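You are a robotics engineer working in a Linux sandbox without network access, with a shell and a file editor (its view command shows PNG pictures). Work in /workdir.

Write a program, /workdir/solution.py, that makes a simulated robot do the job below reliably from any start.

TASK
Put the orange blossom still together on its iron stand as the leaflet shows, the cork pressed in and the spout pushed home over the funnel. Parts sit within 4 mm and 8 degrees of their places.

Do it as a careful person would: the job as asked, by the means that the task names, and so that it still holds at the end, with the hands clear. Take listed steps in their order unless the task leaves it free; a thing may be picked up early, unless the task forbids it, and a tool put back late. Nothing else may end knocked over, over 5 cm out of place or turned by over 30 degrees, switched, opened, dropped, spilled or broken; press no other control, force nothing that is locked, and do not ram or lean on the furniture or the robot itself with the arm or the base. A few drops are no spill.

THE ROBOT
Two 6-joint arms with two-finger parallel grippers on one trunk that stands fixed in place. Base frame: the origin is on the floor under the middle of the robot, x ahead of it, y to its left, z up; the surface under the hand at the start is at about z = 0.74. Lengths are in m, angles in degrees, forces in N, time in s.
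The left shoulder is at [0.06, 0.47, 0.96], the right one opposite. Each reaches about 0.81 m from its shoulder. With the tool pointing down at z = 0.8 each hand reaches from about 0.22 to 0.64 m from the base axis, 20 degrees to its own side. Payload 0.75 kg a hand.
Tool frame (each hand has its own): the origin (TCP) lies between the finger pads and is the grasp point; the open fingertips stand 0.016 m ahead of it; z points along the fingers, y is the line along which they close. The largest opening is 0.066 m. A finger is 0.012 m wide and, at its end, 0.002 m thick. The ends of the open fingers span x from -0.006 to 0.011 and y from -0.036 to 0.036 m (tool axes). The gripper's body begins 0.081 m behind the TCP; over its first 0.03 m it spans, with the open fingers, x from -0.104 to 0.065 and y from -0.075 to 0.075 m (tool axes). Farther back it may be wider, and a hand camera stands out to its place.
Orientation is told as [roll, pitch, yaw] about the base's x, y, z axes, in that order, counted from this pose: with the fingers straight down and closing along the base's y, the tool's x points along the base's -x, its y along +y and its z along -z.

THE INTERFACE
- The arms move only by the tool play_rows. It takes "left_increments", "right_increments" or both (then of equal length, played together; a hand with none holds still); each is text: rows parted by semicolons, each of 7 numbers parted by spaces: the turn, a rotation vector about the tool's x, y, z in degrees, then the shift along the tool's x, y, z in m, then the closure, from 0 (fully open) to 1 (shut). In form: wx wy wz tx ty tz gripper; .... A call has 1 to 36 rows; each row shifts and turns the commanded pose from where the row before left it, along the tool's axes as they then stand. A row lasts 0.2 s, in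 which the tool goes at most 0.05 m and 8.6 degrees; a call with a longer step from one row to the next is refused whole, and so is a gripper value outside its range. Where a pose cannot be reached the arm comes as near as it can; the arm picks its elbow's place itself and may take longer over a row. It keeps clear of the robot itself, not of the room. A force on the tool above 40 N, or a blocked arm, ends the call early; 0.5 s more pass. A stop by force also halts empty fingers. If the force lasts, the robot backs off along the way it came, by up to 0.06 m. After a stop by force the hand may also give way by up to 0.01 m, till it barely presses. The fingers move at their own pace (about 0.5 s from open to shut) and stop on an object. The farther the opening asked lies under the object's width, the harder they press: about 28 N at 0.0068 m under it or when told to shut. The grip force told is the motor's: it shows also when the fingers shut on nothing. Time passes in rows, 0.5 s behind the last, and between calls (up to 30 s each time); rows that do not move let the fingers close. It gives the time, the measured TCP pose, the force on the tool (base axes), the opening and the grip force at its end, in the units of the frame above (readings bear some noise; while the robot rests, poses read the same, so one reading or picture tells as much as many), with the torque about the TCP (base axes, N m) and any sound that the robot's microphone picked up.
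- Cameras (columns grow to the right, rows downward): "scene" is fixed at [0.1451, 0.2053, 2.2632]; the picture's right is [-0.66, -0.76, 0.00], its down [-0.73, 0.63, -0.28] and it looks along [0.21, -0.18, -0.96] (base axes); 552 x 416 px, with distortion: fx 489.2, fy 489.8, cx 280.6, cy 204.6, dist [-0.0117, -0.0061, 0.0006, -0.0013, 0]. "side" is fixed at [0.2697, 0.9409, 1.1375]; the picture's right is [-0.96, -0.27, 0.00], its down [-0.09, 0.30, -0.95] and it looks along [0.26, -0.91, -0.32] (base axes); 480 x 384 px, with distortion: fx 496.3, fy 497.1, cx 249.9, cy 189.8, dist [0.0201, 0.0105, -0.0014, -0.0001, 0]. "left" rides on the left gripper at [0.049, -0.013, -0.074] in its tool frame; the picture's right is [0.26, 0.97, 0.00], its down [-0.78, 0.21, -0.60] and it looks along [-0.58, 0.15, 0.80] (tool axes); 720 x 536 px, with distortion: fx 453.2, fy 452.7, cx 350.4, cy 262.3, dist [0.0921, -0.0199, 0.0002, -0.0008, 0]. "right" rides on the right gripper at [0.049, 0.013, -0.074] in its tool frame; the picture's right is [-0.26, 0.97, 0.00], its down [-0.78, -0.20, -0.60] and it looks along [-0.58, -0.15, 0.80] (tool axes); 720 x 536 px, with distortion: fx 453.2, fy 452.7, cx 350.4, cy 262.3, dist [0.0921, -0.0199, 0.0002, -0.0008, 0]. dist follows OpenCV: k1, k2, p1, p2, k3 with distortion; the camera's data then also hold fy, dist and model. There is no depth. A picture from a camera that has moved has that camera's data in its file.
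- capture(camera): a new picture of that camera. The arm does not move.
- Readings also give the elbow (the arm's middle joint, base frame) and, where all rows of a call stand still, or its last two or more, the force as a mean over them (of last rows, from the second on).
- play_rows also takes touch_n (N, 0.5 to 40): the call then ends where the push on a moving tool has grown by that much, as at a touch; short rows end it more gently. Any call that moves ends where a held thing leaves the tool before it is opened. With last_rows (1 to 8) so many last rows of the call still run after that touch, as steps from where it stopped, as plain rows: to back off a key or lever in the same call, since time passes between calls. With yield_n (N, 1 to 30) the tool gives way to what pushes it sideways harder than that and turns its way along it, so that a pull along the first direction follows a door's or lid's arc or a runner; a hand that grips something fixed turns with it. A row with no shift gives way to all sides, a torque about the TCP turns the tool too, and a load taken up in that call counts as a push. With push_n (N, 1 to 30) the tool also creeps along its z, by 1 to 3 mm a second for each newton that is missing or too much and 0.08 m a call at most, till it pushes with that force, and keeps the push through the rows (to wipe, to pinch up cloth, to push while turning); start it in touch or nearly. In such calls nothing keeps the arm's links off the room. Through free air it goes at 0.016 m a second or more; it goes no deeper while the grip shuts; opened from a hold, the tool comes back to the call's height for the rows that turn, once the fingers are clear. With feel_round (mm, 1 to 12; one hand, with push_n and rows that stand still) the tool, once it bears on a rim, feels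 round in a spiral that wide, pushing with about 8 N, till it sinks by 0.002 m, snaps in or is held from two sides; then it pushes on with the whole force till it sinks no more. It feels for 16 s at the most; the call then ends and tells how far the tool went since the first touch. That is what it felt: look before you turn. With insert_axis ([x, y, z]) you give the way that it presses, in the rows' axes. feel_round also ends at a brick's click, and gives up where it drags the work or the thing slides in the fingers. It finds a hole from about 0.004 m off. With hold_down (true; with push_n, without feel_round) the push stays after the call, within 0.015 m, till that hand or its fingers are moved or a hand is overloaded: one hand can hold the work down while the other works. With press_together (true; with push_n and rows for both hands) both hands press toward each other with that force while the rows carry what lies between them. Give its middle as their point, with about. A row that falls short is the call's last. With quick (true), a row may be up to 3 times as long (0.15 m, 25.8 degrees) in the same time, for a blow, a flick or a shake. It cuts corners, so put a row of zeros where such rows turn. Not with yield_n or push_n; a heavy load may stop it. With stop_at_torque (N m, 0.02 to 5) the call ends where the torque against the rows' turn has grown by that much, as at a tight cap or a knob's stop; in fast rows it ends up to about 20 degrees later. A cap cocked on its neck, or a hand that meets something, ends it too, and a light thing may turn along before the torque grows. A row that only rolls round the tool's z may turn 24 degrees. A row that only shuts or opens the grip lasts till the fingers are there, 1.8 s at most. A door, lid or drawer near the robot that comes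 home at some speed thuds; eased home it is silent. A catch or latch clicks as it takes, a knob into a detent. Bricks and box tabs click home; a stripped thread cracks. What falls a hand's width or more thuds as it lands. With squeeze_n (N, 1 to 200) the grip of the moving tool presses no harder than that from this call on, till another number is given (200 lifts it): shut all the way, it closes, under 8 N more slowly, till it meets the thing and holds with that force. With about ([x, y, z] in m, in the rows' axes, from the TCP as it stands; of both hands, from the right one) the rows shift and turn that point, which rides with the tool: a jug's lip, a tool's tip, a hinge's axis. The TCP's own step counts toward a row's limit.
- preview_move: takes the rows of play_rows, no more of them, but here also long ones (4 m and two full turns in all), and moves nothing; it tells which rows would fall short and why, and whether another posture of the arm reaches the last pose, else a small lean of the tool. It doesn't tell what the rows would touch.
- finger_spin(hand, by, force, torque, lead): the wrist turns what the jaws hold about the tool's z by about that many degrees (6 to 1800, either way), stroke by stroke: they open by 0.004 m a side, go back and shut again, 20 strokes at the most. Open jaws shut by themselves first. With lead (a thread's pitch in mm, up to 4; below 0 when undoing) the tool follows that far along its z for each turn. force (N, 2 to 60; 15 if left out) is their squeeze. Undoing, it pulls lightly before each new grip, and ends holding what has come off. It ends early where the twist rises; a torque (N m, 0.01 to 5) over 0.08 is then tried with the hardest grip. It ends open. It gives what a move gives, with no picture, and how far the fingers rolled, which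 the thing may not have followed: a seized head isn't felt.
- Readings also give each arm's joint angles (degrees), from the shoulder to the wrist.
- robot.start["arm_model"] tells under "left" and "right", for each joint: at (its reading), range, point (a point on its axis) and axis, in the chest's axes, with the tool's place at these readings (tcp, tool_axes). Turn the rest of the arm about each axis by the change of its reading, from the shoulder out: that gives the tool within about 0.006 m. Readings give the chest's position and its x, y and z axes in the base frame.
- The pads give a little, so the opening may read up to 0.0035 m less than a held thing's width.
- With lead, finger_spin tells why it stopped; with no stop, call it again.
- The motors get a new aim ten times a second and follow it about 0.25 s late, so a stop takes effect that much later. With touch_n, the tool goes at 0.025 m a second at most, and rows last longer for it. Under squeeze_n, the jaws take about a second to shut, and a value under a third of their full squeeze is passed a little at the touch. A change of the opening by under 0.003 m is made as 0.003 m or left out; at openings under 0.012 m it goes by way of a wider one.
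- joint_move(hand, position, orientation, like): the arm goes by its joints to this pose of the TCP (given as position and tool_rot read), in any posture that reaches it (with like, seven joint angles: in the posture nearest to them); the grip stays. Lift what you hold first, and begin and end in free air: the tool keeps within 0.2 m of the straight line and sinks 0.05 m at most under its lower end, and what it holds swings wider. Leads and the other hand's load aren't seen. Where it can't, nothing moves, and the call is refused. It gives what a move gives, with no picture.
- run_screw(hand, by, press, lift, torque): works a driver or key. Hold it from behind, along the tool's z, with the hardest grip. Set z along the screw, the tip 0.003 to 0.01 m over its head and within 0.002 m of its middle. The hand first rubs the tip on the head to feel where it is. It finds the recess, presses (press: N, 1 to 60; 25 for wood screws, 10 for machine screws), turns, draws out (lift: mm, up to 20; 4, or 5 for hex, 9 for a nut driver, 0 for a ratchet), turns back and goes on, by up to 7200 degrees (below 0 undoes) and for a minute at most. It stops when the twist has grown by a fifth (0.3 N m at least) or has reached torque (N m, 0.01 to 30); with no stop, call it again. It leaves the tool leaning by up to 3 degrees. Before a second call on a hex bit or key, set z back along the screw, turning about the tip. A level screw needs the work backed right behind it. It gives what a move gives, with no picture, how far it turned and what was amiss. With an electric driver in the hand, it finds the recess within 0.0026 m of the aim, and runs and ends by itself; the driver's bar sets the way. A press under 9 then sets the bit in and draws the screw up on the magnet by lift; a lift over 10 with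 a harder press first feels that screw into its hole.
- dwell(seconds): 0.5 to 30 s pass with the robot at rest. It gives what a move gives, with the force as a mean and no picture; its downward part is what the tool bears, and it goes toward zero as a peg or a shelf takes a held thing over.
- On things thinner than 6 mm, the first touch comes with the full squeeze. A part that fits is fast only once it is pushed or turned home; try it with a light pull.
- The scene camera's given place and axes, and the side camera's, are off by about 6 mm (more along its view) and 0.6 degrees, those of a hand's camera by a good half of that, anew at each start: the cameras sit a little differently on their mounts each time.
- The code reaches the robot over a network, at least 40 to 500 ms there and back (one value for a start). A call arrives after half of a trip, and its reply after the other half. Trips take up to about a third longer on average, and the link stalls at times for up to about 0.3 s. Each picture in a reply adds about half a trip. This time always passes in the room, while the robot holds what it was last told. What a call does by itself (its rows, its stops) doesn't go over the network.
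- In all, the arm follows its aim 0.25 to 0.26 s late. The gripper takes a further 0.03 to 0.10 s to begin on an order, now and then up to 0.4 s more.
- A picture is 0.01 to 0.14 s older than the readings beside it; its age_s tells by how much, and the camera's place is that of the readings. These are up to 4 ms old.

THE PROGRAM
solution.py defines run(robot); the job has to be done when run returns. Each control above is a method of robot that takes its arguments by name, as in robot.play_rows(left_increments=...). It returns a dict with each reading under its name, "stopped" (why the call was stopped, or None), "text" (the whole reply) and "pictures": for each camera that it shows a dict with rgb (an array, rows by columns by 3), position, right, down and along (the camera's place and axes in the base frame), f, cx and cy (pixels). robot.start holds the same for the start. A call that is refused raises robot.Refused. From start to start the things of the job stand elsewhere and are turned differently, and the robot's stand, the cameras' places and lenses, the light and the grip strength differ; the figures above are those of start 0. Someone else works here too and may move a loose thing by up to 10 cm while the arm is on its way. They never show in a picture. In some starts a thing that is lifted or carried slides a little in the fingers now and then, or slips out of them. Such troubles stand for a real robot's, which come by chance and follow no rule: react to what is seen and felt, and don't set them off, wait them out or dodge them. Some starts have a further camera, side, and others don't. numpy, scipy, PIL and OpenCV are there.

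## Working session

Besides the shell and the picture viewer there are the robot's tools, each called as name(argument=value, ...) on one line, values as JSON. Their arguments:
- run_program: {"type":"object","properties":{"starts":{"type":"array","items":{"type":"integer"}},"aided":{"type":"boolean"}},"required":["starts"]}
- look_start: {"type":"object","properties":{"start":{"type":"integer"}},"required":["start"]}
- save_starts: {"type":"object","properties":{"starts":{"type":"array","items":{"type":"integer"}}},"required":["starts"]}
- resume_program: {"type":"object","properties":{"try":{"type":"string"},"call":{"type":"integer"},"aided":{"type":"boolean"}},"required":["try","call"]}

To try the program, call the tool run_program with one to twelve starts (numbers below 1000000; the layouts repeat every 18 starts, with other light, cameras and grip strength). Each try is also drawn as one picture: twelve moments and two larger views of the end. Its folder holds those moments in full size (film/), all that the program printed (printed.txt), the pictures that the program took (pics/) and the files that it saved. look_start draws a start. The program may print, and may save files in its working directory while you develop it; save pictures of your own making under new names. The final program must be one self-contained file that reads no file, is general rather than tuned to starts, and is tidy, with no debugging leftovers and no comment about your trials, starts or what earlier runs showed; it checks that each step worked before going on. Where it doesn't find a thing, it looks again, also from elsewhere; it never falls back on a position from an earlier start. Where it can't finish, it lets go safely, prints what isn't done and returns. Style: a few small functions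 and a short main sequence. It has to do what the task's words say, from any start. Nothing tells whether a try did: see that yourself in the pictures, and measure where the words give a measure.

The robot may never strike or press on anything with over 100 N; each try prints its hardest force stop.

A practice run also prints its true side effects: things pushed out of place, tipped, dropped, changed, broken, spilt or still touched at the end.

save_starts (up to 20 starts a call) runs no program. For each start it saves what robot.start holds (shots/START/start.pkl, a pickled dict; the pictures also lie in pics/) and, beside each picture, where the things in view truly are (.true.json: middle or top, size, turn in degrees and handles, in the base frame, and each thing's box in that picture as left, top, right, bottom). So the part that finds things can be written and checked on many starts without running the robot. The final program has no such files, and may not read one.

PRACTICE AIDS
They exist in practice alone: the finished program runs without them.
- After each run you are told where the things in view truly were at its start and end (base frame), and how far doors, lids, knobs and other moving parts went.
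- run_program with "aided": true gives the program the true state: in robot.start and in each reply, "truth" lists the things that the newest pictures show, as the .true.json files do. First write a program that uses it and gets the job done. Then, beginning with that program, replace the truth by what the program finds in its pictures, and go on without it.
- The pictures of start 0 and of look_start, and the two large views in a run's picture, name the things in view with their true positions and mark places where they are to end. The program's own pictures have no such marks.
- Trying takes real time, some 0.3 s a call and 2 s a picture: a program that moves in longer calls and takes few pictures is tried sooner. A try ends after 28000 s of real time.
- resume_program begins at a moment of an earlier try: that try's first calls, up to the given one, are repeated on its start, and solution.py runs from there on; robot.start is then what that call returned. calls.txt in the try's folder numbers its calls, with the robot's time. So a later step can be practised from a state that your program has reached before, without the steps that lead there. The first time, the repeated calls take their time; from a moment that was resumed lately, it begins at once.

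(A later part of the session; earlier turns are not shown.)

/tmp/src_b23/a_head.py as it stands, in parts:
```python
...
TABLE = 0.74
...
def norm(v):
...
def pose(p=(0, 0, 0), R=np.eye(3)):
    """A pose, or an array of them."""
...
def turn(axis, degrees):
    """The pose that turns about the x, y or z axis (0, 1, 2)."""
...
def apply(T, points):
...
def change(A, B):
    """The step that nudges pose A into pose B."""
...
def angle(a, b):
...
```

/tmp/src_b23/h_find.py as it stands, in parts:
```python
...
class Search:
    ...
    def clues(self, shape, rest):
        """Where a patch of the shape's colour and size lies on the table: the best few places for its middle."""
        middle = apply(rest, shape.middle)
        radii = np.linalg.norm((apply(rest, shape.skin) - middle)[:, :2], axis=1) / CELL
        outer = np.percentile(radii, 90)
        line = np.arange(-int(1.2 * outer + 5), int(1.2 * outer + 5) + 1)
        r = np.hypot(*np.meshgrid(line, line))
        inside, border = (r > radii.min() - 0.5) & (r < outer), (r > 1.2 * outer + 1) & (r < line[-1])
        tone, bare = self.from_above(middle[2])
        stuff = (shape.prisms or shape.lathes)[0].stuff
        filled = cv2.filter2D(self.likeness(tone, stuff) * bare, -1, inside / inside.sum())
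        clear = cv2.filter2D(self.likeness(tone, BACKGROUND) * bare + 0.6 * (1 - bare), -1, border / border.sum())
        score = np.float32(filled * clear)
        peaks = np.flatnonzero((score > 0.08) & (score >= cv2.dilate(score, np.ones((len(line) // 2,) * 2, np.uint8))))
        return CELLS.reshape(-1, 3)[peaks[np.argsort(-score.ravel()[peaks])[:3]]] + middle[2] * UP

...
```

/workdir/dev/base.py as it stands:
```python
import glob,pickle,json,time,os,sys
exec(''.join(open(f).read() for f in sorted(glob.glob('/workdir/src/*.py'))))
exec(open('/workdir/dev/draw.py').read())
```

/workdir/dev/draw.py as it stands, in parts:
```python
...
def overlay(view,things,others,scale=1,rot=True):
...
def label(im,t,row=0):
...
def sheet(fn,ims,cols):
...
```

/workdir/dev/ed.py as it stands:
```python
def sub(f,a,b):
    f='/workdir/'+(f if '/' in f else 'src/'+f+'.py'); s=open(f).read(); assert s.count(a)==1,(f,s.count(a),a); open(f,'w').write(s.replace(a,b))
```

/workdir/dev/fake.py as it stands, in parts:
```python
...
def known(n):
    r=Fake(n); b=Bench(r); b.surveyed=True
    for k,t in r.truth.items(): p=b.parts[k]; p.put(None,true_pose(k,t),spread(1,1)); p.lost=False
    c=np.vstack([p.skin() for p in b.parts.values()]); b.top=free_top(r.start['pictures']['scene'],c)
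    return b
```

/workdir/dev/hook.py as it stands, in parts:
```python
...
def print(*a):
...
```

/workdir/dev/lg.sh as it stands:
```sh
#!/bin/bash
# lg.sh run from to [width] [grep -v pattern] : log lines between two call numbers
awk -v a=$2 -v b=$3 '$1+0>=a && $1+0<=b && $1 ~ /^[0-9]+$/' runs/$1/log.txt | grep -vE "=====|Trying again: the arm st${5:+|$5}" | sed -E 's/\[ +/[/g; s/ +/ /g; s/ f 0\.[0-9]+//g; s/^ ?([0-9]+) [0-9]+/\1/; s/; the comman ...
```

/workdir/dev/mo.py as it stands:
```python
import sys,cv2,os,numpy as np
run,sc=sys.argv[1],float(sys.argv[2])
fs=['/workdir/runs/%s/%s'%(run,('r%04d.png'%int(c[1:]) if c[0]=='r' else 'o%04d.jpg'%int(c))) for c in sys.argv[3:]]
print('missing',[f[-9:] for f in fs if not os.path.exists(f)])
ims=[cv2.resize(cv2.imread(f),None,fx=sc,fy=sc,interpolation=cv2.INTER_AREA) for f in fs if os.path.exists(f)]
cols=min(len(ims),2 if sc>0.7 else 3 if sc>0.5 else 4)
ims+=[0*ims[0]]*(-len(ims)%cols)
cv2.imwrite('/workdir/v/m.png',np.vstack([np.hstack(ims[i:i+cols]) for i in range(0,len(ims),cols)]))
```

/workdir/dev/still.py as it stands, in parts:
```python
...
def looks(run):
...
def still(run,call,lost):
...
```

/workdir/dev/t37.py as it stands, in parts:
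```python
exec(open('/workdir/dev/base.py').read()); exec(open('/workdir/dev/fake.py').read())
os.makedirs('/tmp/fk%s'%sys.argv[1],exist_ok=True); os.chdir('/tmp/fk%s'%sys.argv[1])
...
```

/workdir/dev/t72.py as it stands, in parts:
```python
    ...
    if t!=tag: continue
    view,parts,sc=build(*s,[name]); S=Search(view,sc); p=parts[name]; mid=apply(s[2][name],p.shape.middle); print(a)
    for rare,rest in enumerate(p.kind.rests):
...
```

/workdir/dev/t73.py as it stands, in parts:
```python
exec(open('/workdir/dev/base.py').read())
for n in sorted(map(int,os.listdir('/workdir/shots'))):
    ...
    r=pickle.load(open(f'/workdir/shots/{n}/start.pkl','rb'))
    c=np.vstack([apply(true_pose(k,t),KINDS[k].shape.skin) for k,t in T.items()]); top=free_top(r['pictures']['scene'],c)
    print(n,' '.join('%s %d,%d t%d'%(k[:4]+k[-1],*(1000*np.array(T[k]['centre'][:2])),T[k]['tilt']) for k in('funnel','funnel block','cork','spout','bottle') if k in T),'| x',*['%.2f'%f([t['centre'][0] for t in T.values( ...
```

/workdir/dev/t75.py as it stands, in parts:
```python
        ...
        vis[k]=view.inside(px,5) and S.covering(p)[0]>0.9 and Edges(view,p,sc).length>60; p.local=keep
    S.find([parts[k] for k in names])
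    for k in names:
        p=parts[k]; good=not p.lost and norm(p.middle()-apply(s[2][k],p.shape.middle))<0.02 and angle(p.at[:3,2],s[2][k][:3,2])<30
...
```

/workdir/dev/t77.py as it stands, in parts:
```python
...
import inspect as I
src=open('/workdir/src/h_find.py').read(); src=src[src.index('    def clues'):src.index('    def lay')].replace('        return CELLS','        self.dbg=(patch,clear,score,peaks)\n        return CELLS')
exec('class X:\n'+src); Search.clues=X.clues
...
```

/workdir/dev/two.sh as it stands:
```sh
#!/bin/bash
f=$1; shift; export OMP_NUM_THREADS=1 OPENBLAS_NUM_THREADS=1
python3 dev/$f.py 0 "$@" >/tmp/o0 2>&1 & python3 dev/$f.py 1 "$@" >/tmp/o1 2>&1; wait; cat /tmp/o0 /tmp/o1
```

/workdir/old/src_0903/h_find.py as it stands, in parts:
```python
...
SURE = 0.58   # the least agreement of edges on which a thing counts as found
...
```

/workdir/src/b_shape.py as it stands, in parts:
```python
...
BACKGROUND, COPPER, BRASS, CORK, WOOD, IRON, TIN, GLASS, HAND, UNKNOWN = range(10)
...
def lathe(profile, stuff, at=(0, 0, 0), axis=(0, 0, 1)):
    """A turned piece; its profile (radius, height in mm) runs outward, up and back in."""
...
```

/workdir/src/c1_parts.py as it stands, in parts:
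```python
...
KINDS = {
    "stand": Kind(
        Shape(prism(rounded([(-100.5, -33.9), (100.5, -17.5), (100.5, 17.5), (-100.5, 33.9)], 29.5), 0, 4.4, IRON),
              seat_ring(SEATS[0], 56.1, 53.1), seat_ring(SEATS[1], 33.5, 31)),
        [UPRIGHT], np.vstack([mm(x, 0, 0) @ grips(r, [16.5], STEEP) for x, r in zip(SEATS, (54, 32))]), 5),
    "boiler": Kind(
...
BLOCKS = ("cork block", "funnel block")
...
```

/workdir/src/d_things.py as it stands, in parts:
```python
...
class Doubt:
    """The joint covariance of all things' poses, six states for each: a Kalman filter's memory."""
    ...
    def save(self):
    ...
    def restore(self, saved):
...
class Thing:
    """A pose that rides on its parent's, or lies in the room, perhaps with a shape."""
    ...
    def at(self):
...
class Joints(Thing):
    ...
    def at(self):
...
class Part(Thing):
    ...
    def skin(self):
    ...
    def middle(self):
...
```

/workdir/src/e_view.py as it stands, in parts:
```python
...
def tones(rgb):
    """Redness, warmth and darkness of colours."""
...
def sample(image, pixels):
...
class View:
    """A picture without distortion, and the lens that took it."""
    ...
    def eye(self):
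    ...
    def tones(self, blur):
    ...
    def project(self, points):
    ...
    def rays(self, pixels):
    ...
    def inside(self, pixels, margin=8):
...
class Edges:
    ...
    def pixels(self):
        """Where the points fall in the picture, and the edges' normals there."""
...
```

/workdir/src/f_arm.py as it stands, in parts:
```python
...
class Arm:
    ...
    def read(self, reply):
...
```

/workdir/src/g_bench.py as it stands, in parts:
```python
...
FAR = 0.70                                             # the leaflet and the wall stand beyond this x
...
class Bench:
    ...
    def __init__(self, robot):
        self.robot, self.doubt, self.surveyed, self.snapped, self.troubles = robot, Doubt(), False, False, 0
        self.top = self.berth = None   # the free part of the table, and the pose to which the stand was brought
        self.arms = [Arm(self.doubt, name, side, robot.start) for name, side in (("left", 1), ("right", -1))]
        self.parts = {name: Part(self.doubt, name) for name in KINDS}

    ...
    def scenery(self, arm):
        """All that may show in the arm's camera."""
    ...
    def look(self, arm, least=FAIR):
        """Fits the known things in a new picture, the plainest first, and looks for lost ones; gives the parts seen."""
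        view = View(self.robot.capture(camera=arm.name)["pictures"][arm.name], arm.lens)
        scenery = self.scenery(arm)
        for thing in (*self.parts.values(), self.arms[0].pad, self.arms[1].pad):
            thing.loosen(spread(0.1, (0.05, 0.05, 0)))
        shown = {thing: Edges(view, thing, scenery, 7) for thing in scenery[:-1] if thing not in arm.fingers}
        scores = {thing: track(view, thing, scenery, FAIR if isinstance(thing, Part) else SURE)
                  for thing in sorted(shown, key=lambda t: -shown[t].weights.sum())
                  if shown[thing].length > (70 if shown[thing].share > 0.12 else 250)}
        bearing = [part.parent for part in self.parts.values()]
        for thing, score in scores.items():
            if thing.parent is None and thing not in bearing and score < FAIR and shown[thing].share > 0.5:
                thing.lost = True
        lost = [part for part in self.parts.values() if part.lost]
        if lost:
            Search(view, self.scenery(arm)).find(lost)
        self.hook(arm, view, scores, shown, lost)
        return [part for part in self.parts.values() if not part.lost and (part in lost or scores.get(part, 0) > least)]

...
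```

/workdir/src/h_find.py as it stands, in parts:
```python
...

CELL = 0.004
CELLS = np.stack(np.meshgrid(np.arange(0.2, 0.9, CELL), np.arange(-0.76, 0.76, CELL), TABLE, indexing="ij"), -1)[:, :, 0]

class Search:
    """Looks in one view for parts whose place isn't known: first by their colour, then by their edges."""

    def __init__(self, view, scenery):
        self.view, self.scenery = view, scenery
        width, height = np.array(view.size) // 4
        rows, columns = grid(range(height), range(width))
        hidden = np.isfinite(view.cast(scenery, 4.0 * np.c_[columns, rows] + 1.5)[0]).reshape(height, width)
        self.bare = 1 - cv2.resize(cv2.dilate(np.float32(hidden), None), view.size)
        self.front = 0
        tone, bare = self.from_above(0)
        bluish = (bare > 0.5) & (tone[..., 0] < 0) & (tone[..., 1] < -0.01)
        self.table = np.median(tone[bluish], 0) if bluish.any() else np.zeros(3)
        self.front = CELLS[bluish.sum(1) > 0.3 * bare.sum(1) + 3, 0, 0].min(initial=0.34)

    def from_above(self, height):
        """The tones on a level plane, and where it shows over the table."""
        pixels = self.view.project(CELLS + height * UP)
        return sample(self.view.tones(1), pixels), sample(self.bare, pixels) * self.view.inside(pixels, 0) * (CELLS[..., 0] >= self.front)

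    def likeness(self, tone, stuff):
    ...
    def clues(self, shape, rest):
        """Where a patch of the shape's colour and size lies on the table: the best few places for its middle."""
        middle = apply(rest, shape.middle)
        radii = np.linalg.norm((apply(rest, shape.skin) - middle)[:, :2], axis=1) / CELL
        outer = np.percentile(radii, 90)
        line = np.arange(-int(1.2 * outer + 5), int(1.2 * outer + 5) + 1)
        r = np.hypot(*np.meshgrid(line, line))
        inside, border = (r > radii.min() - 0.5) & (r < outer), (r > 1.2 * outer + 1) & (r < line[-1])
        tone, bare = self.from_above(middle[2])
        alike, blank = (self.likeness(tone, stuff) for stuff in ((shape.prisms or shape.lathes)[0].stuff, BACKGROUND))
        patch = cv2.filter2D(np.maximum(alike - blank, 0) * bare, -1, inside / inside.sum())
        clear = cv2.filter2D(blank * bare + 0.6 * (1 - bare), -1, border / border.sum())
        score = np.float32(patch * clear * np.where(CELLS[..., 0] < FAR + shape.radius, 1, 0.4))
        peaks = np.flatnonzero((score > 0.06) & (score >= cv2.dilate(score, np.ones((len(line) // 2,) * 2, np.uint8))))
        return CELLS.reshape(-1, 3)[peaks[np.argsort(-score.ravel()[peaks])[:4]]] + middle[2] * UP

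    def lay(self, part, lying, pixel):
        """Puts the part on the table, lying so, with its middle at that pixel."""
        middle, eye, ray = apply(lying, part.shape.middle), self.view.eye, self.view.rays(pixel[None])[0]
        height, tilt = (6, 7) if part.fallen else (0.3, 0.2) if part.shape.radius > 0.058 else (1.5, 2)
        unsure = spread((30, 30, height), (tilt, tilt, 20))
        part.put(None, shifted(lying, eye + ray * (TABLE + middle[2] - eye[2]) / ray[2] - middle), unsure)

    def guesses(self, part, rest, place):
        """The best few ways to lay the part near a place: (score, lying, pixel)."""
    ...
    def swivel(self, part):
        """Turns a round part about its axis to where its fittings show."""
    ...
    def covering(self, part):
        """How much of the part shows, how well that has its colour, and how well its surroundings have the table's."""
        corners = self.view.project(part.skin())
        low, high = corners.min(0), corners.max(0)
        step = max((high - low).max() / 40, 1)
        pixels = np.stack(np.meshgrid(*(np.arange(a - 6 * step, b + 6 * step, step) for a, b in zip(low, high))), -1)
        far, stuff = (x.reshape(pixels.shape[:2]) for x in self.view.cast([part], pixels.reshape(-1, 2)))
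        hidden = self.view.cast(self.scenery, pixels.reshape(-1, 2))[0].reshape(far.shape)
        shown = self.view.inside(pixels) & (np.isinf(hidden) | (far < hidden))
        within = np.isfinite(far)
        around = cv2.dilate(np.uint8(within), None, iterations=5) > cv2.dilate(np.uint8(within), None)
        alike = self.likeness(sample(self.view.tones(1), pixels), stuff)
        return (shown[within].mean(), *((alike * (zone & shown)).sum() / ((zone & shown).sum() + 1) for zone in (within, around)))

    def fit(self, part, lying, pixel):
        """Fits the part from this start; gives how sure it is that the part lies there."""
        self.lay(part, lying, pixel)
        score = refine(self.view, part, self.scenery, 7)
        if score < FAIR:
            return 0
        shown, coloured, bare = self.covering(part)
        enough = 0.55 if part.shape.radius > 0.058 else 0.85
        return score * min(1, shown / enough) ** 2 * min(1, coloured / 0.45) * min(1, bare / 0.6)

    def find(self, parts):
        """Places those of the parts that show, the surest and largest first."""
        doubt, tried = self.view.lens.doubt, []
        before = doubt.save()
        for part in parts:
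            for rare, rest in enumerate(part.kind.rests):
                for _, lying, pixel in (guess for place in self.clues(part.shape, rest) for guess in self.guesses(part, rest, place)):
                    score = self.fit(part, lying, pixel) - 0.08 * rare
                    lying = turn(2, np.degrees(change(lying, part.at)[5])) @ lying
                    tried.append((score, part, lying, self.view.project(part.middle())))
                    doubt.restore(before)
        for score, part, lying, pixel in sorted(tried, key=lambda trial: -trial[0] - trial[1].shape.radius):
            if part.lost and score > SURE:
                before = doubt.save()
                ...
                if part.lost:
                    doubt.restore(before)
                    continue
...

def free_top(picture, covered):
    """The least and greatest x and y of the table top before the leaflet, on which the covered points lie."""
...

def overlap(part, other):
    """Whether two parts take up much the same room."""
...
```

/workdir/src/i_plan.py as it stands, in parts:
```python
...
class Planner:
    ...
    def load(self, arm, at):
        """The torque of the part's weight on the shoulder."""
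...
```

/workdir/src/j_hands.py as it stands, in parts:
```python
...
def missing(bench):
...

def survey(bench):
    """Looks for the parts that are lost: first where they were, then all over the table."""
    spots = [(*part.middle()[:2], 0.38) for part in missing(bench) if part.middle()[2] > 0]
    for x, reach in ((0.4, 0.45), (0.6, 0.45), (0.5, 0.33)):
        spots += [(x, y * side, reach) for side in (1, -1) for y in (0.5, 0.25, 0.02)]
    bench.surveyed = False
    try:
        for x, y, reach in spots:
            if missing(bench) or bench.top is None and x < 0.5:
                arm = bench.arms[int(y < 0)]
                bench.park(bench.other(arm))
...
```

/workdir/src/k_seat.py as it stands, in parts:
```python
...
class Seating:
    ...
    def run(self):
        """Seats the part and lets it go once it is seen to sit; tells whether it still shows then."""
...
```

View /workdir/v/m.png

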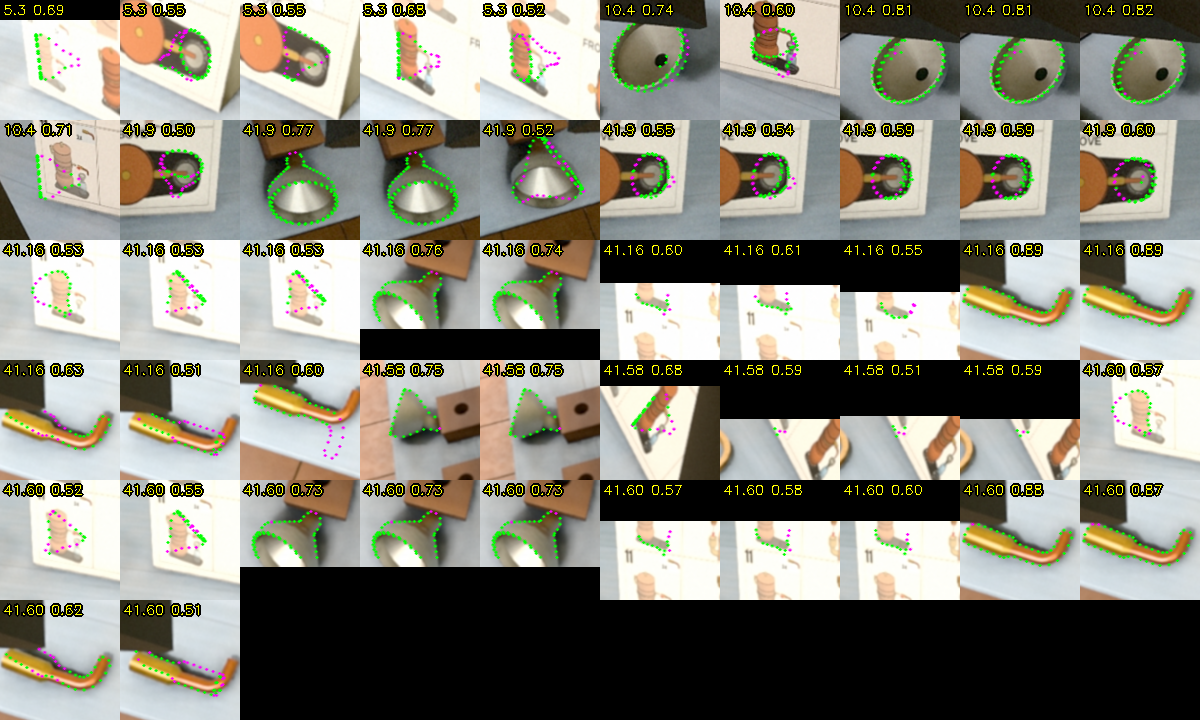

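```bash
cd /workdir && cat > /tmp/e4.py <<'E'
import sys; sys.path.insert(0,'/workdir/dev')
from ed import sub
sub('h_find','''    def __init__(self, view, scenery):
        self.view, self.scenery = view, scenery
''','''    def __init__(self, view, scenery, top):
        self.view, self.scenery, self.top = view, scenery, top
''')
sub('h_find','''        self.front = 0
        tone, bare = self.from_above(0)
        bluish = (bare > 0.5) & (tone[..., 0] < 0) & (tone[..., 1] < -0.01)
        self.table = np.median(tone[bluish], 0) if bluish.any() else np.zeros(3)
        self.front = CELLS[bluish.sum(1) > 0.3 * bare.sum(1) + 3, 0, 0].min(initial=0.34)
''','''        tone, bare = self.from_above(0)
        bluish = tone[(bare > 0.5) & (tone[..., 0] < 0) & (tone[..., 1] < -0.01)]
        self.table = np.median(bluish, 0) if len(bluish) else np.zeros(3)
''')
sub('h_find','''        return sample(self.view.tones(1), pixels), sample(self.bare, pixels) * self.view.inside(pixels, 0) * (CELLS[..., 0] >= self.front)''',
'''        shown = self.view.inside(pixels, 0) & (CELLS[..., 0] > self.top[0, 0] - 0.025)
        return sample(self.view.tones(1), pixels), sample(self.bare, pixels) * shown''')
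sub('h_find','''np.where(CELLS[..., 0] < FAR + shape.radius, 1, 0.4))''','''((CELLS[..., 0] < self.top[1, 0] + 0.02) | (shape.radius > LARGE)))''')
sub('h_find','''[:4]]] + middle''','''[:3]]] + middle''')
sub('h_find','''if part.shape.radius > 0.058 else (1.5, 2)''','''if part.shape.radius > LARGE else (1.5, 2)''')
sub('h_find','''if part.shape.radius > 0.058 else 0.85''','''if part.shape.radius > LARGE else 0.85''')
sub('h_find','''CELL = 0.004
''','''LARGE = 0.058   # parts of a greater radius lie flat on the table, and aren't mistaken for the leaflet's drawings
CELL = 0.004
''')
s=open('/workdir/src/h_find.py').read(); a=s.index('def free_top'); b=s.index('def overlap')
s=s[:a]+'''def free_top(picture):
    """The least and greatest x and y of the table top before the leaflet."""
    axes = np.c_[picture["right"], picture["down"], picture["along"]]
    view = View(picture, Thing(Doubt(), local=pose(picture["position"], axes)))
    tone, x, y = sample(view.tones(1), view.project(CELLS)), CELLS[..., 0], CELLS[..., 1]
    amid = tone[(abs(x - 0.5) < 0.15) & (abs(y) < 0.4)]
    table = np.median(amid[amid[:, 1] < np.median(amid[:, 1])], 0)
    bare = np.linalg.norm((tone - table) * (1, 1, 0.1), axis=-1) < 0.05
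    paper = np.uint8(~bare & (tone[..., 2] < table[2] + 0.03) & (x > 0.6) & (abs(y) < 0.4))
    _, labels, stats, _ = cv2.connectedComponentsWithStats(cv2.morphologyEx(paper, cv2.MORPH_CLOSE, np.ones((3, 3))))
    far = x[labels == 1 + stats[1:, 4].argmax()].min() if stats[1:, 4].max(initial=0) > 300 else FAR
    x, y = x[bare.mean(1) > 0.25, 0], y[0, bare.mean(0) > 0.25]
    return np.array([(x.min(initial=0.32) + 0.025, y.min(initial=-0.5) + 0.025), (far - 0.02, y.max(initial=0.5) - 0.025)])


'''+s[b:]
open('/workdir/src/h_find.py','w').write(s)
sub('g_bench','''        self.top = self.berth = None   # the free part of the table, and the pose to which the stand was brought
''','''        self.top, self.berth = free_top(robot.start["pictures"]["scene"]), None   # the berth is the stand's chosen pose
''')
sub('g_bench','Search(view, self.scenery(arm)).find(lost)','Search(view, self.scenery(arm), self.top).find(lost)')
sub('m_main','''    survey(bench)
    covered = np.vstack([part.skin() for part in bench.parts.values() if not part.lost])
    bench.top = free_top(bench.robot.start["pictures"]["scene"], covered)
    return True
''','''    survey(bench, 6)
    return True
''')
sub('j_hands','''def survey(bench):
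    """Looks for the parts that are lost: first where they were, then all over the table."""
    spots = [(*part.middle()[:2], 0.38) for part in missing(bench) if part.middle()[2] > 0]
    for x, reach in ((0.4, 0.45), (0.6, 0.45), (0.5, 0.33)):
        spots += [(x, y * side, reach) for side in (1, -1) for y in (0.5, 0.25, 0.02)]
''','''def survey(bench, least=0):
    """Looks for the parts that are lost, in so many pictures at least: first where they were, then all over the table."""
    spots = [(*part.middle()[:2], 0.38) for part in missing(bench) if part.middle()[2] > 0]
    for x, reach, ys in ((0.4, 0.45, (0.5, 0.25, 0.02)), (0.32, 0.34, (0.1, 0.33)), (0.6, 0.45, (0.5, 0.25, 0.02)),
                         (0.47, 0.33, (0.02, 0.2, 0.38, 0.56))):
        spots += [(x, y * side, reach) for side in (1, -1) for y in ys]
''')
sub('j_hands','''        for x, y, reach in spots:
            if missing(bench) or bench.top is None and x < 0.5:
''','''        for count, (x, y, reach) in enumerate(spots):
            if missing(bench) or count < least:
''')
sub('dev/fake.py',"    c=np.vstack([p.skin() for p in b.parts.values()]); b.top=free_top(r.start['pictures']['scene'],c)\n","")
sub('dev/t73.py',"free_top(r['pictures']['scene'],c)","free_top(r['pictures']['scene'])")
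E
python3 /tmp/e4.py; python3 dev/t73.py | sed 's/ funnl.*| / /'; python3 - <<'E'
exec(open('/workdir/dev/base.py').read())
for n in range(18,36):
    start,log=pickle.load(open(glob.glob('/workdir/runs/01[23]_start%d/log.pkl'%n)[0],'rb')); print(n%18,np.round(free_top(start['pictures']['scene']).ravel(),2),end='; ')
E
```

```text
0 x 0.39 0.66 y -0.60 0.44 top [[ 0.34 -0.74]
 [ 0.72  0.59]]
1 x 0.39 0.79 y -0.56 0.39 top [[ 0.34 -0.74]
 [ 0.71  0.56]]
2 x 0.34 0.68 y -0.56 0.37 top [[ 0.29 -0.74]
 [ 0.71  0.53]]
3 x 0.37 0.77 y -0.51 0.41 top [[ 0.34 -0.74]
 [ 0.77  0.6 ]]
4 x 0.37 0.72 y -0.54 0.36 top [[ 0.33 -0.74]
 [ 0.74  0.59]]
5 x 0.29 0.66 y -0.42 0.47 top [[ 0.31 -0.66]
 [ 0.68  0.68]]
6 x 0.34 0.72 y -0.41 0.54 top [[ 0.33 -0.65]
 [ 0.71  0.68]]
7 x 0.33 0.71 y -0.45 0.53 top [[ 0.29 -0.6 ]
 [ 0.69  0.73]]
8 x 0.36 0.66 y -0.49 0.44 top [[ 0.34 -0.65]
 [ 0.77  0.7 ]]
9 x 0.34 0.65 y -0.36 0.57 top [[ 0.29 -0.61]
 [ 0.69  0.72]]
10 x 0.32 0.65 y -0.40 0.59 top [[ 0.3  -0.59]
 [ 0.7   0.73]]
11 x 0.32 0.70 y -0.42 0.48 top [[ 0.33 -0.66]
 [ 0.72  0.68]]
12 x 0.33 0.64 y -0.58 0.32 top [[ 0.29 -0.74]
 [ 0.68  0.54]]
13 x 0.34 0.66 y -0.37 0.58 top [[ 0.3  -0.6 ]
 [ 0.68  0.73]]
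14 x 0.38 0.69 y -0.53 0.37 top [[ 0.34 -0.74]
 [ 0.78  0.6 ]]
15 x 0.28 0.67 y -0.47 0.37 top [[ 0.28 -0.7 ]
 [ 0.66  0.62]]
16 x 0.32 0.62 y -0.52 0.33 top [[ 0.29 -0.74]
 [ 0.7   0.55]]
17 x 0.32 0.69 y -0.46 0.44 top [[ 0.3  -0.7 ]
 [ 0.72  0.64]]
0 [ 0.33 -0.73  0.7   0.59]; 1 [ 0.34 -0.74  0.72  0.57]; 2 [ 0.28 -0.74  0.71  0.54]; 3 [ 0.34 -0.74  0.76  0.6 ]; 4 [ 0.34 -0.74  0.74  0.58]; 5 [ 0.29 -0.65  0.66  0.69]; 6 [ 0.34 -0.65  0.72  0.68]; 7 [ 0.29 -0.59  0.68  0.73]; 8 [ 0.34 -0.63  0.75  0.71]; 9 [ 0.28 -0.61  0.69  0.72]; 10 [ 0.3  -0.6   0.7   0.73]; 11 [ 0.34 -0.64  0.74  0.71]; 12 [ 0.3  -0.74  0.71  0.53]; 13 [ 0.29 -0.6   0.67  0.73]; 14 [ 0.34 -0.73  0.76  0.6 ]; 15 [ 0.29 -0.7   0.67  0.63]; 16 [ 0.27 -0.74  0.69  0.53]; 17 [ 0.29 -0.69  0.7   0.63]; 
```

```bash
cd /workdir && sed -i 's/self.top\[0, 0\] - 0.025/self.top[0, 0] - 0.035/' src/h_find.py && sed -i 's/Search(view,sc)/Search(view,sc,TOPS[tag])/' dev/t72.py dev/t75.py dev/t76.py dev/t77.py && cat >> dev/still.py <<'E'
class _T(dict):
    def __missing__(s,tag):
        n=int(tag.split('.')[0])%18; s[tag]=free_top(pickle.load(open('/workdir/shots/%d/start.pkl'%n,'rb'))['pictures']['scene']); return s[tag]
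TOPS=_T()
E
cat > dev/t78.py <<'E'
exec(open('/workdir/dev/base.py').read()); exec(open('/workdir/dev/still.py').read())
np.set_printoptions(precision=1,suppress=True,linewidth=200); ims=[]
for run in('023_start38','023_start43','023_start44','023_start46','023_start47','023_start45'):
    n=0
    for c,t in looks(run).items():
        if t[10].get('funnel',0)<0.6: continue
        view,parts,sc=still(run,c,[]); p=parts['funnel']; d=view.eye-p.middle()
        if angle(d,p.at[:3,2])>50 or norm(d)>0.3: continue
        n+=1
        if n%2: continue
        px=view.project(p.middle()); h=int(36*0.45/norm(d)); x,y=np.int32(px)
        if not view.inside(px,20): continue
        k=80/h; im=np.clip(255*(view.rgb/255)**0.75,0,255).astype(np.uint8)[:,:,::-1]
        im=cv2.resize(cv2.copyMakeBorder(im,h,h,h,h,0)[y:y+2*h,x:x+2*h],(160,160),interpolation=cv2.INTER_CUBIC)
        for r,z,col in((25.5,46,(0,255,0)),(float(sys.argv[1]),float(sys.argv[2]),(0,0,255))):
            for q in view.project(apply(p.at@turn(2,np.arange(0,360,30)),[[r/1000,0,z/1000]])[:,0]): cv2.circle(im,tuple(np.int32(16*((q-(x-h,y-h)+.5)*k-.5))),12,col,-1,cv2.LINE_AA,4)
        ims.append(label(im[::-1,::-1].copy(),'%s %d a%.0f'%(run[-2:],c,angle(d,p.at[:3,2]))))
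sheet('/workdir/v/m.png',ims[:32],8)
E
python3 dev/t78.py 4.8 19.7
```

```text
(no output)
```

View /workdir/v/m.png

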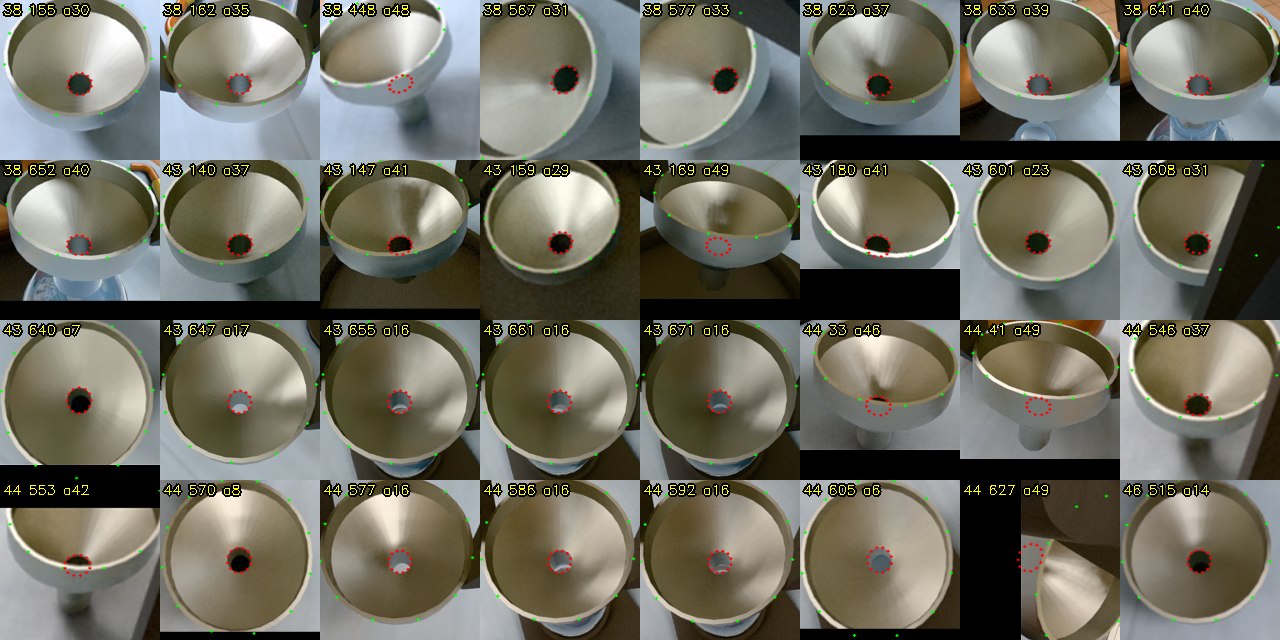

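```bash
cd /workdir && cat > /tmp/e5.py <<'E'
import sys; sys.path.insert(0,'/workdir/dev')
from ed import sub
sub('c1_parts','''(24.2, 37), (4.8, 19.7),
                     (4.8, 1)], TIN)),''','''(24.2, 37), (4.8, 19.7)], TIN),
              lathe([(4.8, 19), (4.8, 19.7), (0, 19.7)], GLASS)),   # the throat shows what lies under it''')
E
python3 /tmp/e5.py; python3 dev/t76.py funnel | cut -c1-50; dev/two.sh t75 funnel cork spout bottle
```

```text
0.2    t  0 s 0.82 col 0.76 bare 0.90 clue [0] red
1.3    t  1 s 0.77 col 0.55 bare 0.76 clue [0] red
2.3    t  2 s 0.83 col 0.64 bare 0.80 clue [0] red
3.4    t  1 s 0.78 col 0.63 bare 0.81 clue [0] red
4.4    t  1 s 0.81 col 0.61 bare 0.77 clue [0] red
7.3    t  1 s 0.77 col 0.55 bare 0.77 clue [0] red
8.2    t  1 s 0.79 col 0.72 bare 0.92 clue [0] red
8.5    t  0 s 0.82 col 0.72 bare 0.87 clue [0] red
9.3    t  1 s 0.74 col 0.52 bare 0.78 clue [0] red
9.4    t  1 s 0.72 col 0.65 bare 0.87 clue [0] red
10.4   t  1 s 0.76 col 0.47 bare 0.77 clue [0] red
10.5   t  0 s 0.83 col 0.66 bare 0.86 clue [0] red
11.1   t  1 s 0.76 col 0.49 bare 0.89 clue [0] red
11.2   t  1 s 0.81 col 0.59 bare 0.88 clue [0] red
13.5   t  0 s 0.86 col 0.69 bare 0.83 clue [0] red
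14.5   t  1 s 0.84 col 0.79 bare 0.81 clue [] red 
15.4   t  1 s 0.84 col 0.65 bare 0.78 clue [0] red
16.3   t  1 s 0.83 col 0.64 bare 0.79 clue [0] red
17.1   t  0 s 0.69 col 0.47 bare 0.84 clue [] red 
17.4   t  1 s 0.69 col 0.54 bare 0.80 clue [0] red
17.5   t  0 s 0.74 col 0.65 bare 0.66 clue [0] red
41.9   t 61 s 0.77 col 0.51 bare 0.65 clue [1] red
41.58  t 62 s 0.75 col 0.45 bare 0.50 clue [0] red
funnel 9/10 missed 14.5 FALSE 5.3
cork 13/13 missed FALSE
spout 12/12 missed FALSE
bottle 10/10 missed FALSE
91s
funnel 12/13 missed 41.58 FALSE
cork 10/10 missed FALSE
spout 8/8 missed FALSE
bottle 9/9 missed FALSE
92s
```

View /workdir/v/m.png

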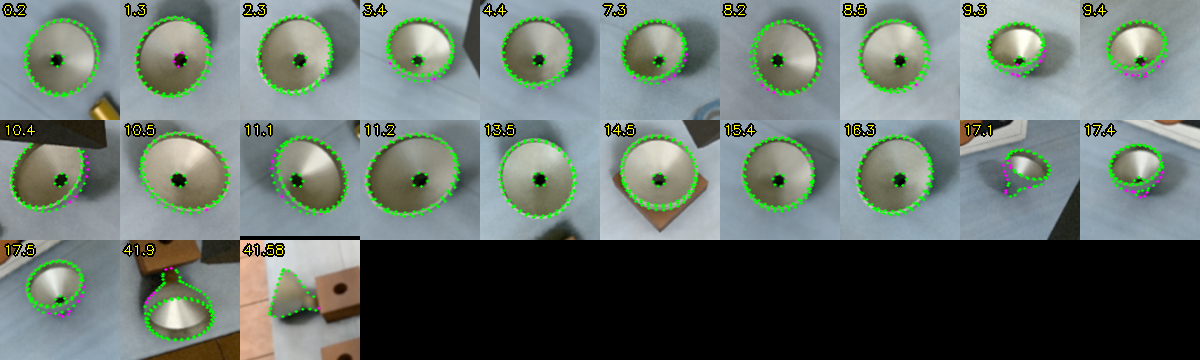

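```bash
cd /workdir && cat > /tmp/e6.py <<'E'
import sys; sys.path.insert(0,'/workdir/dev')
from ed import sub
sub('h_find','self.top[1, 0] + 0.02) |','self.top[1, 0] + 0.005) |')
sub('h_find','''        alike = self.likeness(sample(self.view.tones(1), pixels), stuff)
''','''        eye, rays = self.view.eye, self.view.rays(pixels.reshape(-1, 2))
        around &= (eye[0] + rays[:, 0] * (TABLE - eye[2]) / rays[:, 2] > self.top[0, 0] - 0.025).reshape(far.shape)
        alike = self.likeness(sample(self.view.tones(1), pixels), stuff)
''')
E
python3 /tmp/e6.py; dev/two.sh t75 funnel cork spout bottle stand boiler pan sieve ring cooler lid "cork block" "funnel block"; bash dev/lg.sh 023_start45 150 260 220 '  go|grip' | tail -50
```

```text
funnel 9/10 missed 41.9 FALSE
cork 12/13 missed 11.4 FALSE
spout 3/12 missed 1.2 1.4 2.4 4.5 6.2 11.2 14.5 41.9 41.60 FALSE
bottle 10/10 missed FALSE
stand 22/22 missed FALSE
boiler 5/5 missed FALSE 17.4
pan 7/7 missed FALSE
sieve 4/4 missed FALSE
ring 12/12 missed FALSE
cooler 8/8 missed FALSE 5.3
lid 5/5 missed FALSE 13.3
cork block 4/4 missed FALSE
funnel block 9/10 missed 14.5 FALSE
300s
funnel 12/13 missed 41.58 FALSE
cork 10/10 missed FALSE
spout 2/8 missed 1.5 8.2 10.1 41.16 41.53 41.58 FALSE
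bottle 9/9 missed FALSE
stand 24/24 missed FALSE
boiler 3/3 missed FALSE 41.58
pan 7/7 missed FALSE
sieve 9/9 missed FALSE 17.1
ring 14/14 missed FALSE 5.4
cooler 4/4 missed FALSE
lid 2/2 missed FALSE 4.4
cork block 6/6 missed FALSE
funnel block 11/12 missed 12.3 FALSE
302s
152 look l coole 0.82 funne 0.61 cork 0.87 cork 0.65 +stand | err [5.3 -1.4 0.4] tilt 0.3/0.0 yaw -147.2/-147.0
152 LEG pull stand left [558.3 14.6] -147 [559.9 106.2] 137
154 look l stand 0.70 cork 0.80 funne 0.87 | err [4.9 -1.7 0.5] tilt 0.5/0.0 yaw -147.2/-147.0
156 look l stand 0.66 | err [4.8 -1.7 0.5] tilt 0.7/0.0 yaw -147.3/-147.0
175 look l ring 0.81 sieve 0.84 +stand | err [5.6 -2.8 0.5] tilt 0.0/0.0 yaw 153.1/153.0
177 look l ring 0.81 sieve 0.87 +stand | err [5.4 -2.8 0.4] tilt 0.0/0.0 yaw 153.1/153.0
177 LEG pull stand left [574.4 129.2] 153 [473.8 53.1] 98
179 look l stand 0.74 | err [5.5 -2.7 0.4] tilt 0.1/0.0 yaw 153.1/153.0
181 look l stand 0.76 | err [5.5 -2.7 0.4] tilt 0.1/0.0 yaw 153.1/153.0
200 look l coole 0.82 lid 0.87 cork 0.83 funne 0.79 funne 0.62 spout 0.90 cork 0.87 +stand | err [5.4 -0.6 0.7] tilt 0.0/0.0 yaw 98.8/99.0
200 STEP sort_out cork
200 STEP sort_out bottle
200 STEP sort_out funnel
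203 look r +funnel | err [4.8 -2.6 -0. ] tilt 1.1/0.0
203 LEG funnel right ease 0.70 to [487.7 -7. ] tilt 31 az 11 -> tilt 30 az 20
205 look r funne 0.62 | err [3.5 -2.9 0.4] tilt 0.4/0.0
207 look r funne 0.60 | err [3.1 -3.1 0.4] tilt 0.3/0.0
212 look r funne 0.56 | err [2.9 -2.7 -0.5] tilt 0.7/1.0 pad [-0.5 0.2 -0.2 -0.2 0.3 0.1]
214 look r stand 0.84 funne 0.63 | err [2.4 -1. 1.4] tilt 0.8/0.0 pad [-0.7 0.1 0. -0.2 0.2 0.1]
222 look r funne 0.49 stand 0.81 | err [2.9 -0.9 1.3] tilt 0.2/0.0
224 look r stand 0.71 LOST funnel
225 look r stand 0.67 funne 0.90 | err [168.8 -214. -11.4] tilt 62.0/0.0
227 look r coole 0.81 LOST funnel
228 look r coole 0.81 funne 0.89 | err [354.9 -162.5 -12.6] tilt 63.8/0.0
230 look r LOST funnel
231 look r funne 0.08 LOST funnel
231 Trying again: it isn't clear how the funnel lies.
231 STEP sort_out spout
233 look r LOST funnel | err [4.5 -1.4 -2.1] tilt 90.3/90.0 yaw 88.6/88.0
236 look l pan 0.80 boile 0.87 ring 0.80 bottl 0.66 sieve 0.84 LOST funnel | err [4.4 -1.4 -2.3] tilt 90.3/90.0 yaw 88.6/88.0
238 look l stand 0.80 ring 0.87 sieve 0.85 coole 0.83 spout 0.90 funne 0.86 lid 0.88 bottl 0.70 cork 0.84 cork 0.85 LOST funnel | err [4.8 -1.3 -1.8] tilt 90.2/90.0 yaw 88.7/88.0
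240 look l stand 0.82 coole 0.82 ring 0.87 funne 0.86 spout 0.89 cork 0.86 sieve 0.87 lid 0.85 cork 0.84 LOST funnel | err [4.9 -0.8 -1.2] tilt 90.2/90.0 yaw 88.8/88.0
243 look r coole 0.77 lid 0.87 LOST funnel | err [4.9 -0.8 -1.2] tilt 90.2/90.0 yaw 88.8/88.0
245 look r stand 0.80 coole 0.73 ring 0.86 lid 0.86 cork 0.80 funne 0.82 cork 0.83 sieve 0.82 LOST funnel | err [4.9 -0.9 -1.1] tilt 90.2/90.0 yaw 88.8/88.0
247 look r stand 0.83 ring 0.86 pan 0.79 funne 0.78 cork 0.77 cork 0.80 spout 0.84 sieve 0.83 LOST funnel | err [4.9 -0.8 -0.9] tilt 90.2/90.0 yaw 88.8/88.0
250 look l pan 0.78 boile 0.87 ring 0.88 LOST funnel | err [4.9 -0.9 -0.9] tilt 90.2/90.0 yaw 88.8/88.0
252 look l ring 0.81 pan 0.77 boile 0.83 bottl 0.68 LOST funnel | err [4.9 -0.8 -0.9] tilt 90.2/90.0 yaw 88.8/88.0
254 look l stand 0.80 ring 0.87 spout 0.85 sieve 0.84 LOST funnel | err [4.9 -0.9 -0.9] tilt 90.2/90.0 yaw 88.8/88.0
257 look r coole 0.81 LOST funnel | err [4.9 -0.9 -0.9] tilt 90.2/90.0 yaw 88.8/88.0
259 look r coole 0.81 stand 0.75 LOST funnel | err [4.9 -0.9 -0.9] tilt 90.2/90.0 yaw 88.8/88.0
```

```bash
cd /workdir && cat > /tmp/e7.py <<'E'
import sys; sys.path.insert(0,'/workdir/dev')
from ed import sub
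s=open('/workdir/src/h_find.py').read(); a=s.index('    def find(self'); b=s.index('def free_top')
s=s[:a]+'''    def trials(self, part):
        """Ways in which the part may lie in the view: how sure each is, the part, its lying and its pixel."""
        doubt, found = part.doubt, []
        before = doubt.save()
        for rare, rest in enumerate(part.kind.rests):
            for place in self.clues(part.shape, rest):
                for _, lying, pixel in self.guesses(part, rest, place):
                    score = self.fit(part, lying, pixel) - 0.08 * rare
                    lying = turn(2, np.degrees(change(lying, part.at)[5])) @ lying
                    found.append((score, part, lying, self.view.project(part.middle())))
                    doubt.restore(before)
                doubt.restore(before)
        return found

    def find(self, parts):
        """Places those of the parts that show, the surest and largest first."""
        trials = [trial for part in parts for trial in self.trials(part) if trial[0] > SURE]
        for _, part, lying, pixel in sorted(trials, key=lambda trial: -trial[0] - trial[1].shape.radius):
            if part.lost:
                before = part.doubt.save()
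                part.lost = self.fit(part, lying, pixel) < SURE or any(overlap(part, other) for other in self.scenery)
                if part.lost:
                    part.doubt.restore(before)
                    continue
                if part.name == "cooler":
                    self.swivel(part)
                self.scenery.append(part)


'''+s[b:]
open('/workdir/src/h_find.py','w').write(s)
sub('g_bench','''        if lost:
            Search(view, self.scenery(arm), self.top).find(lost)
''','''        for _, group in itertools.groupby(sorted(lost, key=rank), rank):
            Search(view, self.scenery(arm), self.top).find(group)
''')
sub('h_find','''def free_top''','''def rank(part):
    """Large parts are looked for first, then the blocks, so that they aren't taken for the small ones."""
    return 0 if part.shape.radius > LARGE else 1 if part.name in BLOCKS else 2


def free_top''')
sub('dev/t75.py','''    S.find([parts[k] for k in names])
''','''    for _,g in itertools.groupby(sorted([parts[k] for k in names],key=rank),rank): Search(view,sc,TOPS[tag]).find(g)
    if any(not parts[k].lost and norm(parts[k].middle()-apply(s[2][k],parts[k].shape.middle))>0.02 for k in names): cv2.imwrite('/tmp/false_%s.png'%tag,label(overlay(view,[p for p in parts.values() if not p.lost],sc),tag))
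''')
E
python3 /tmp/e7.py; python3 -c "
exec(open('/workdir/dev/base.py').read())
print({k:round(v.shape.radius,3) for k,v in KINDS.items()})"; rm -f /tmp/false_*; python3 dev/mo.py 023_start45 0.55 203 205 212 214 222 225
```

```text
{'stand': np.float64(0.137), 'boiler': np.float64(0.076), 'pan': np.float64(0.082), 'sieve': np.float64(0.059), 'ring': np.float64(0.069), 'cooler': np.float64(0.106), 'cork': np.float64(0.018), 'lid': np.float64(0.071), 'bottle': np.float64(0.059), 'funnel': np.float64(0.035), 'spout': np.float64(0.047), 'cork block': np.float64(0.033), 'funnel block': np.float64(0.038)}
missing []
```

View /workdir/v/m.png

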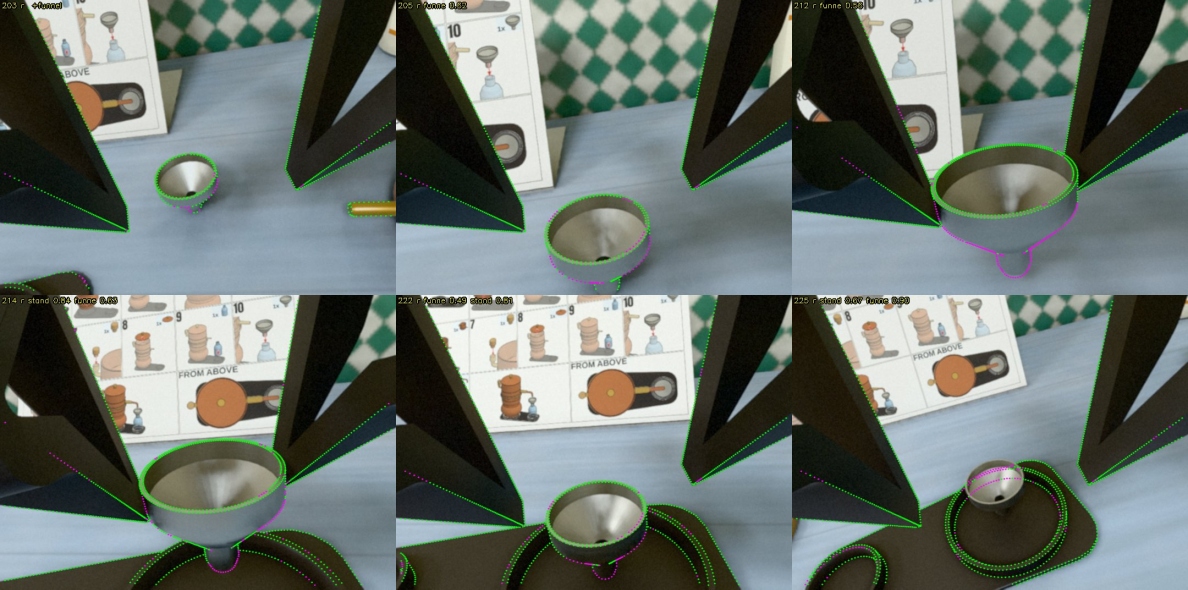

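```bash
cd /workdir && dev/two.sh t75 funnel cork spout bottle stand boiler pan sieve ring cooler lid "cork block" "funnel block" | grep -vE "missed FALSE$"; python3 - <<'E'
import glob,cv2,numpy as np
ims=[cv2.resize(cv2.imread(f),None,fx=.5,fy=.5,interpolation=cv2.INTER_AREA) for f in sorted(glob.glob('/tmp/false_*'))]
ims+=[0*ims[0]]*(-len(ims)%4); cv2.imwrite('/workdir/v/m.png',np.vstack([np.hstack(ims[i:i+4]) for i in range(0,len(ims),4)]))
E
```

```text
cork 12/13 missed 11.4 FALSE
spout 12/12 missed FALSE 13.3
boiler 5/5 missed FALSE 17.4
cooler 8/8 missed FALSE 5.3
lid 5/5 missed FALSE 13.3
funnel block 9/10 missed 14.5 FALSE
266s
funnel 12/13 missed 41.58 FALSE
spout 7/8 missed 10.1 FALSE
boiler 3/3 missed FALSE 41.58
sieve 9/9 missed FALSE 17.1
ring 14/14 missed FALSE 5.4
lid 2/2 missed FALSE 4.4
funnel block 11/12 missed 12.3 FALSE
264s
```

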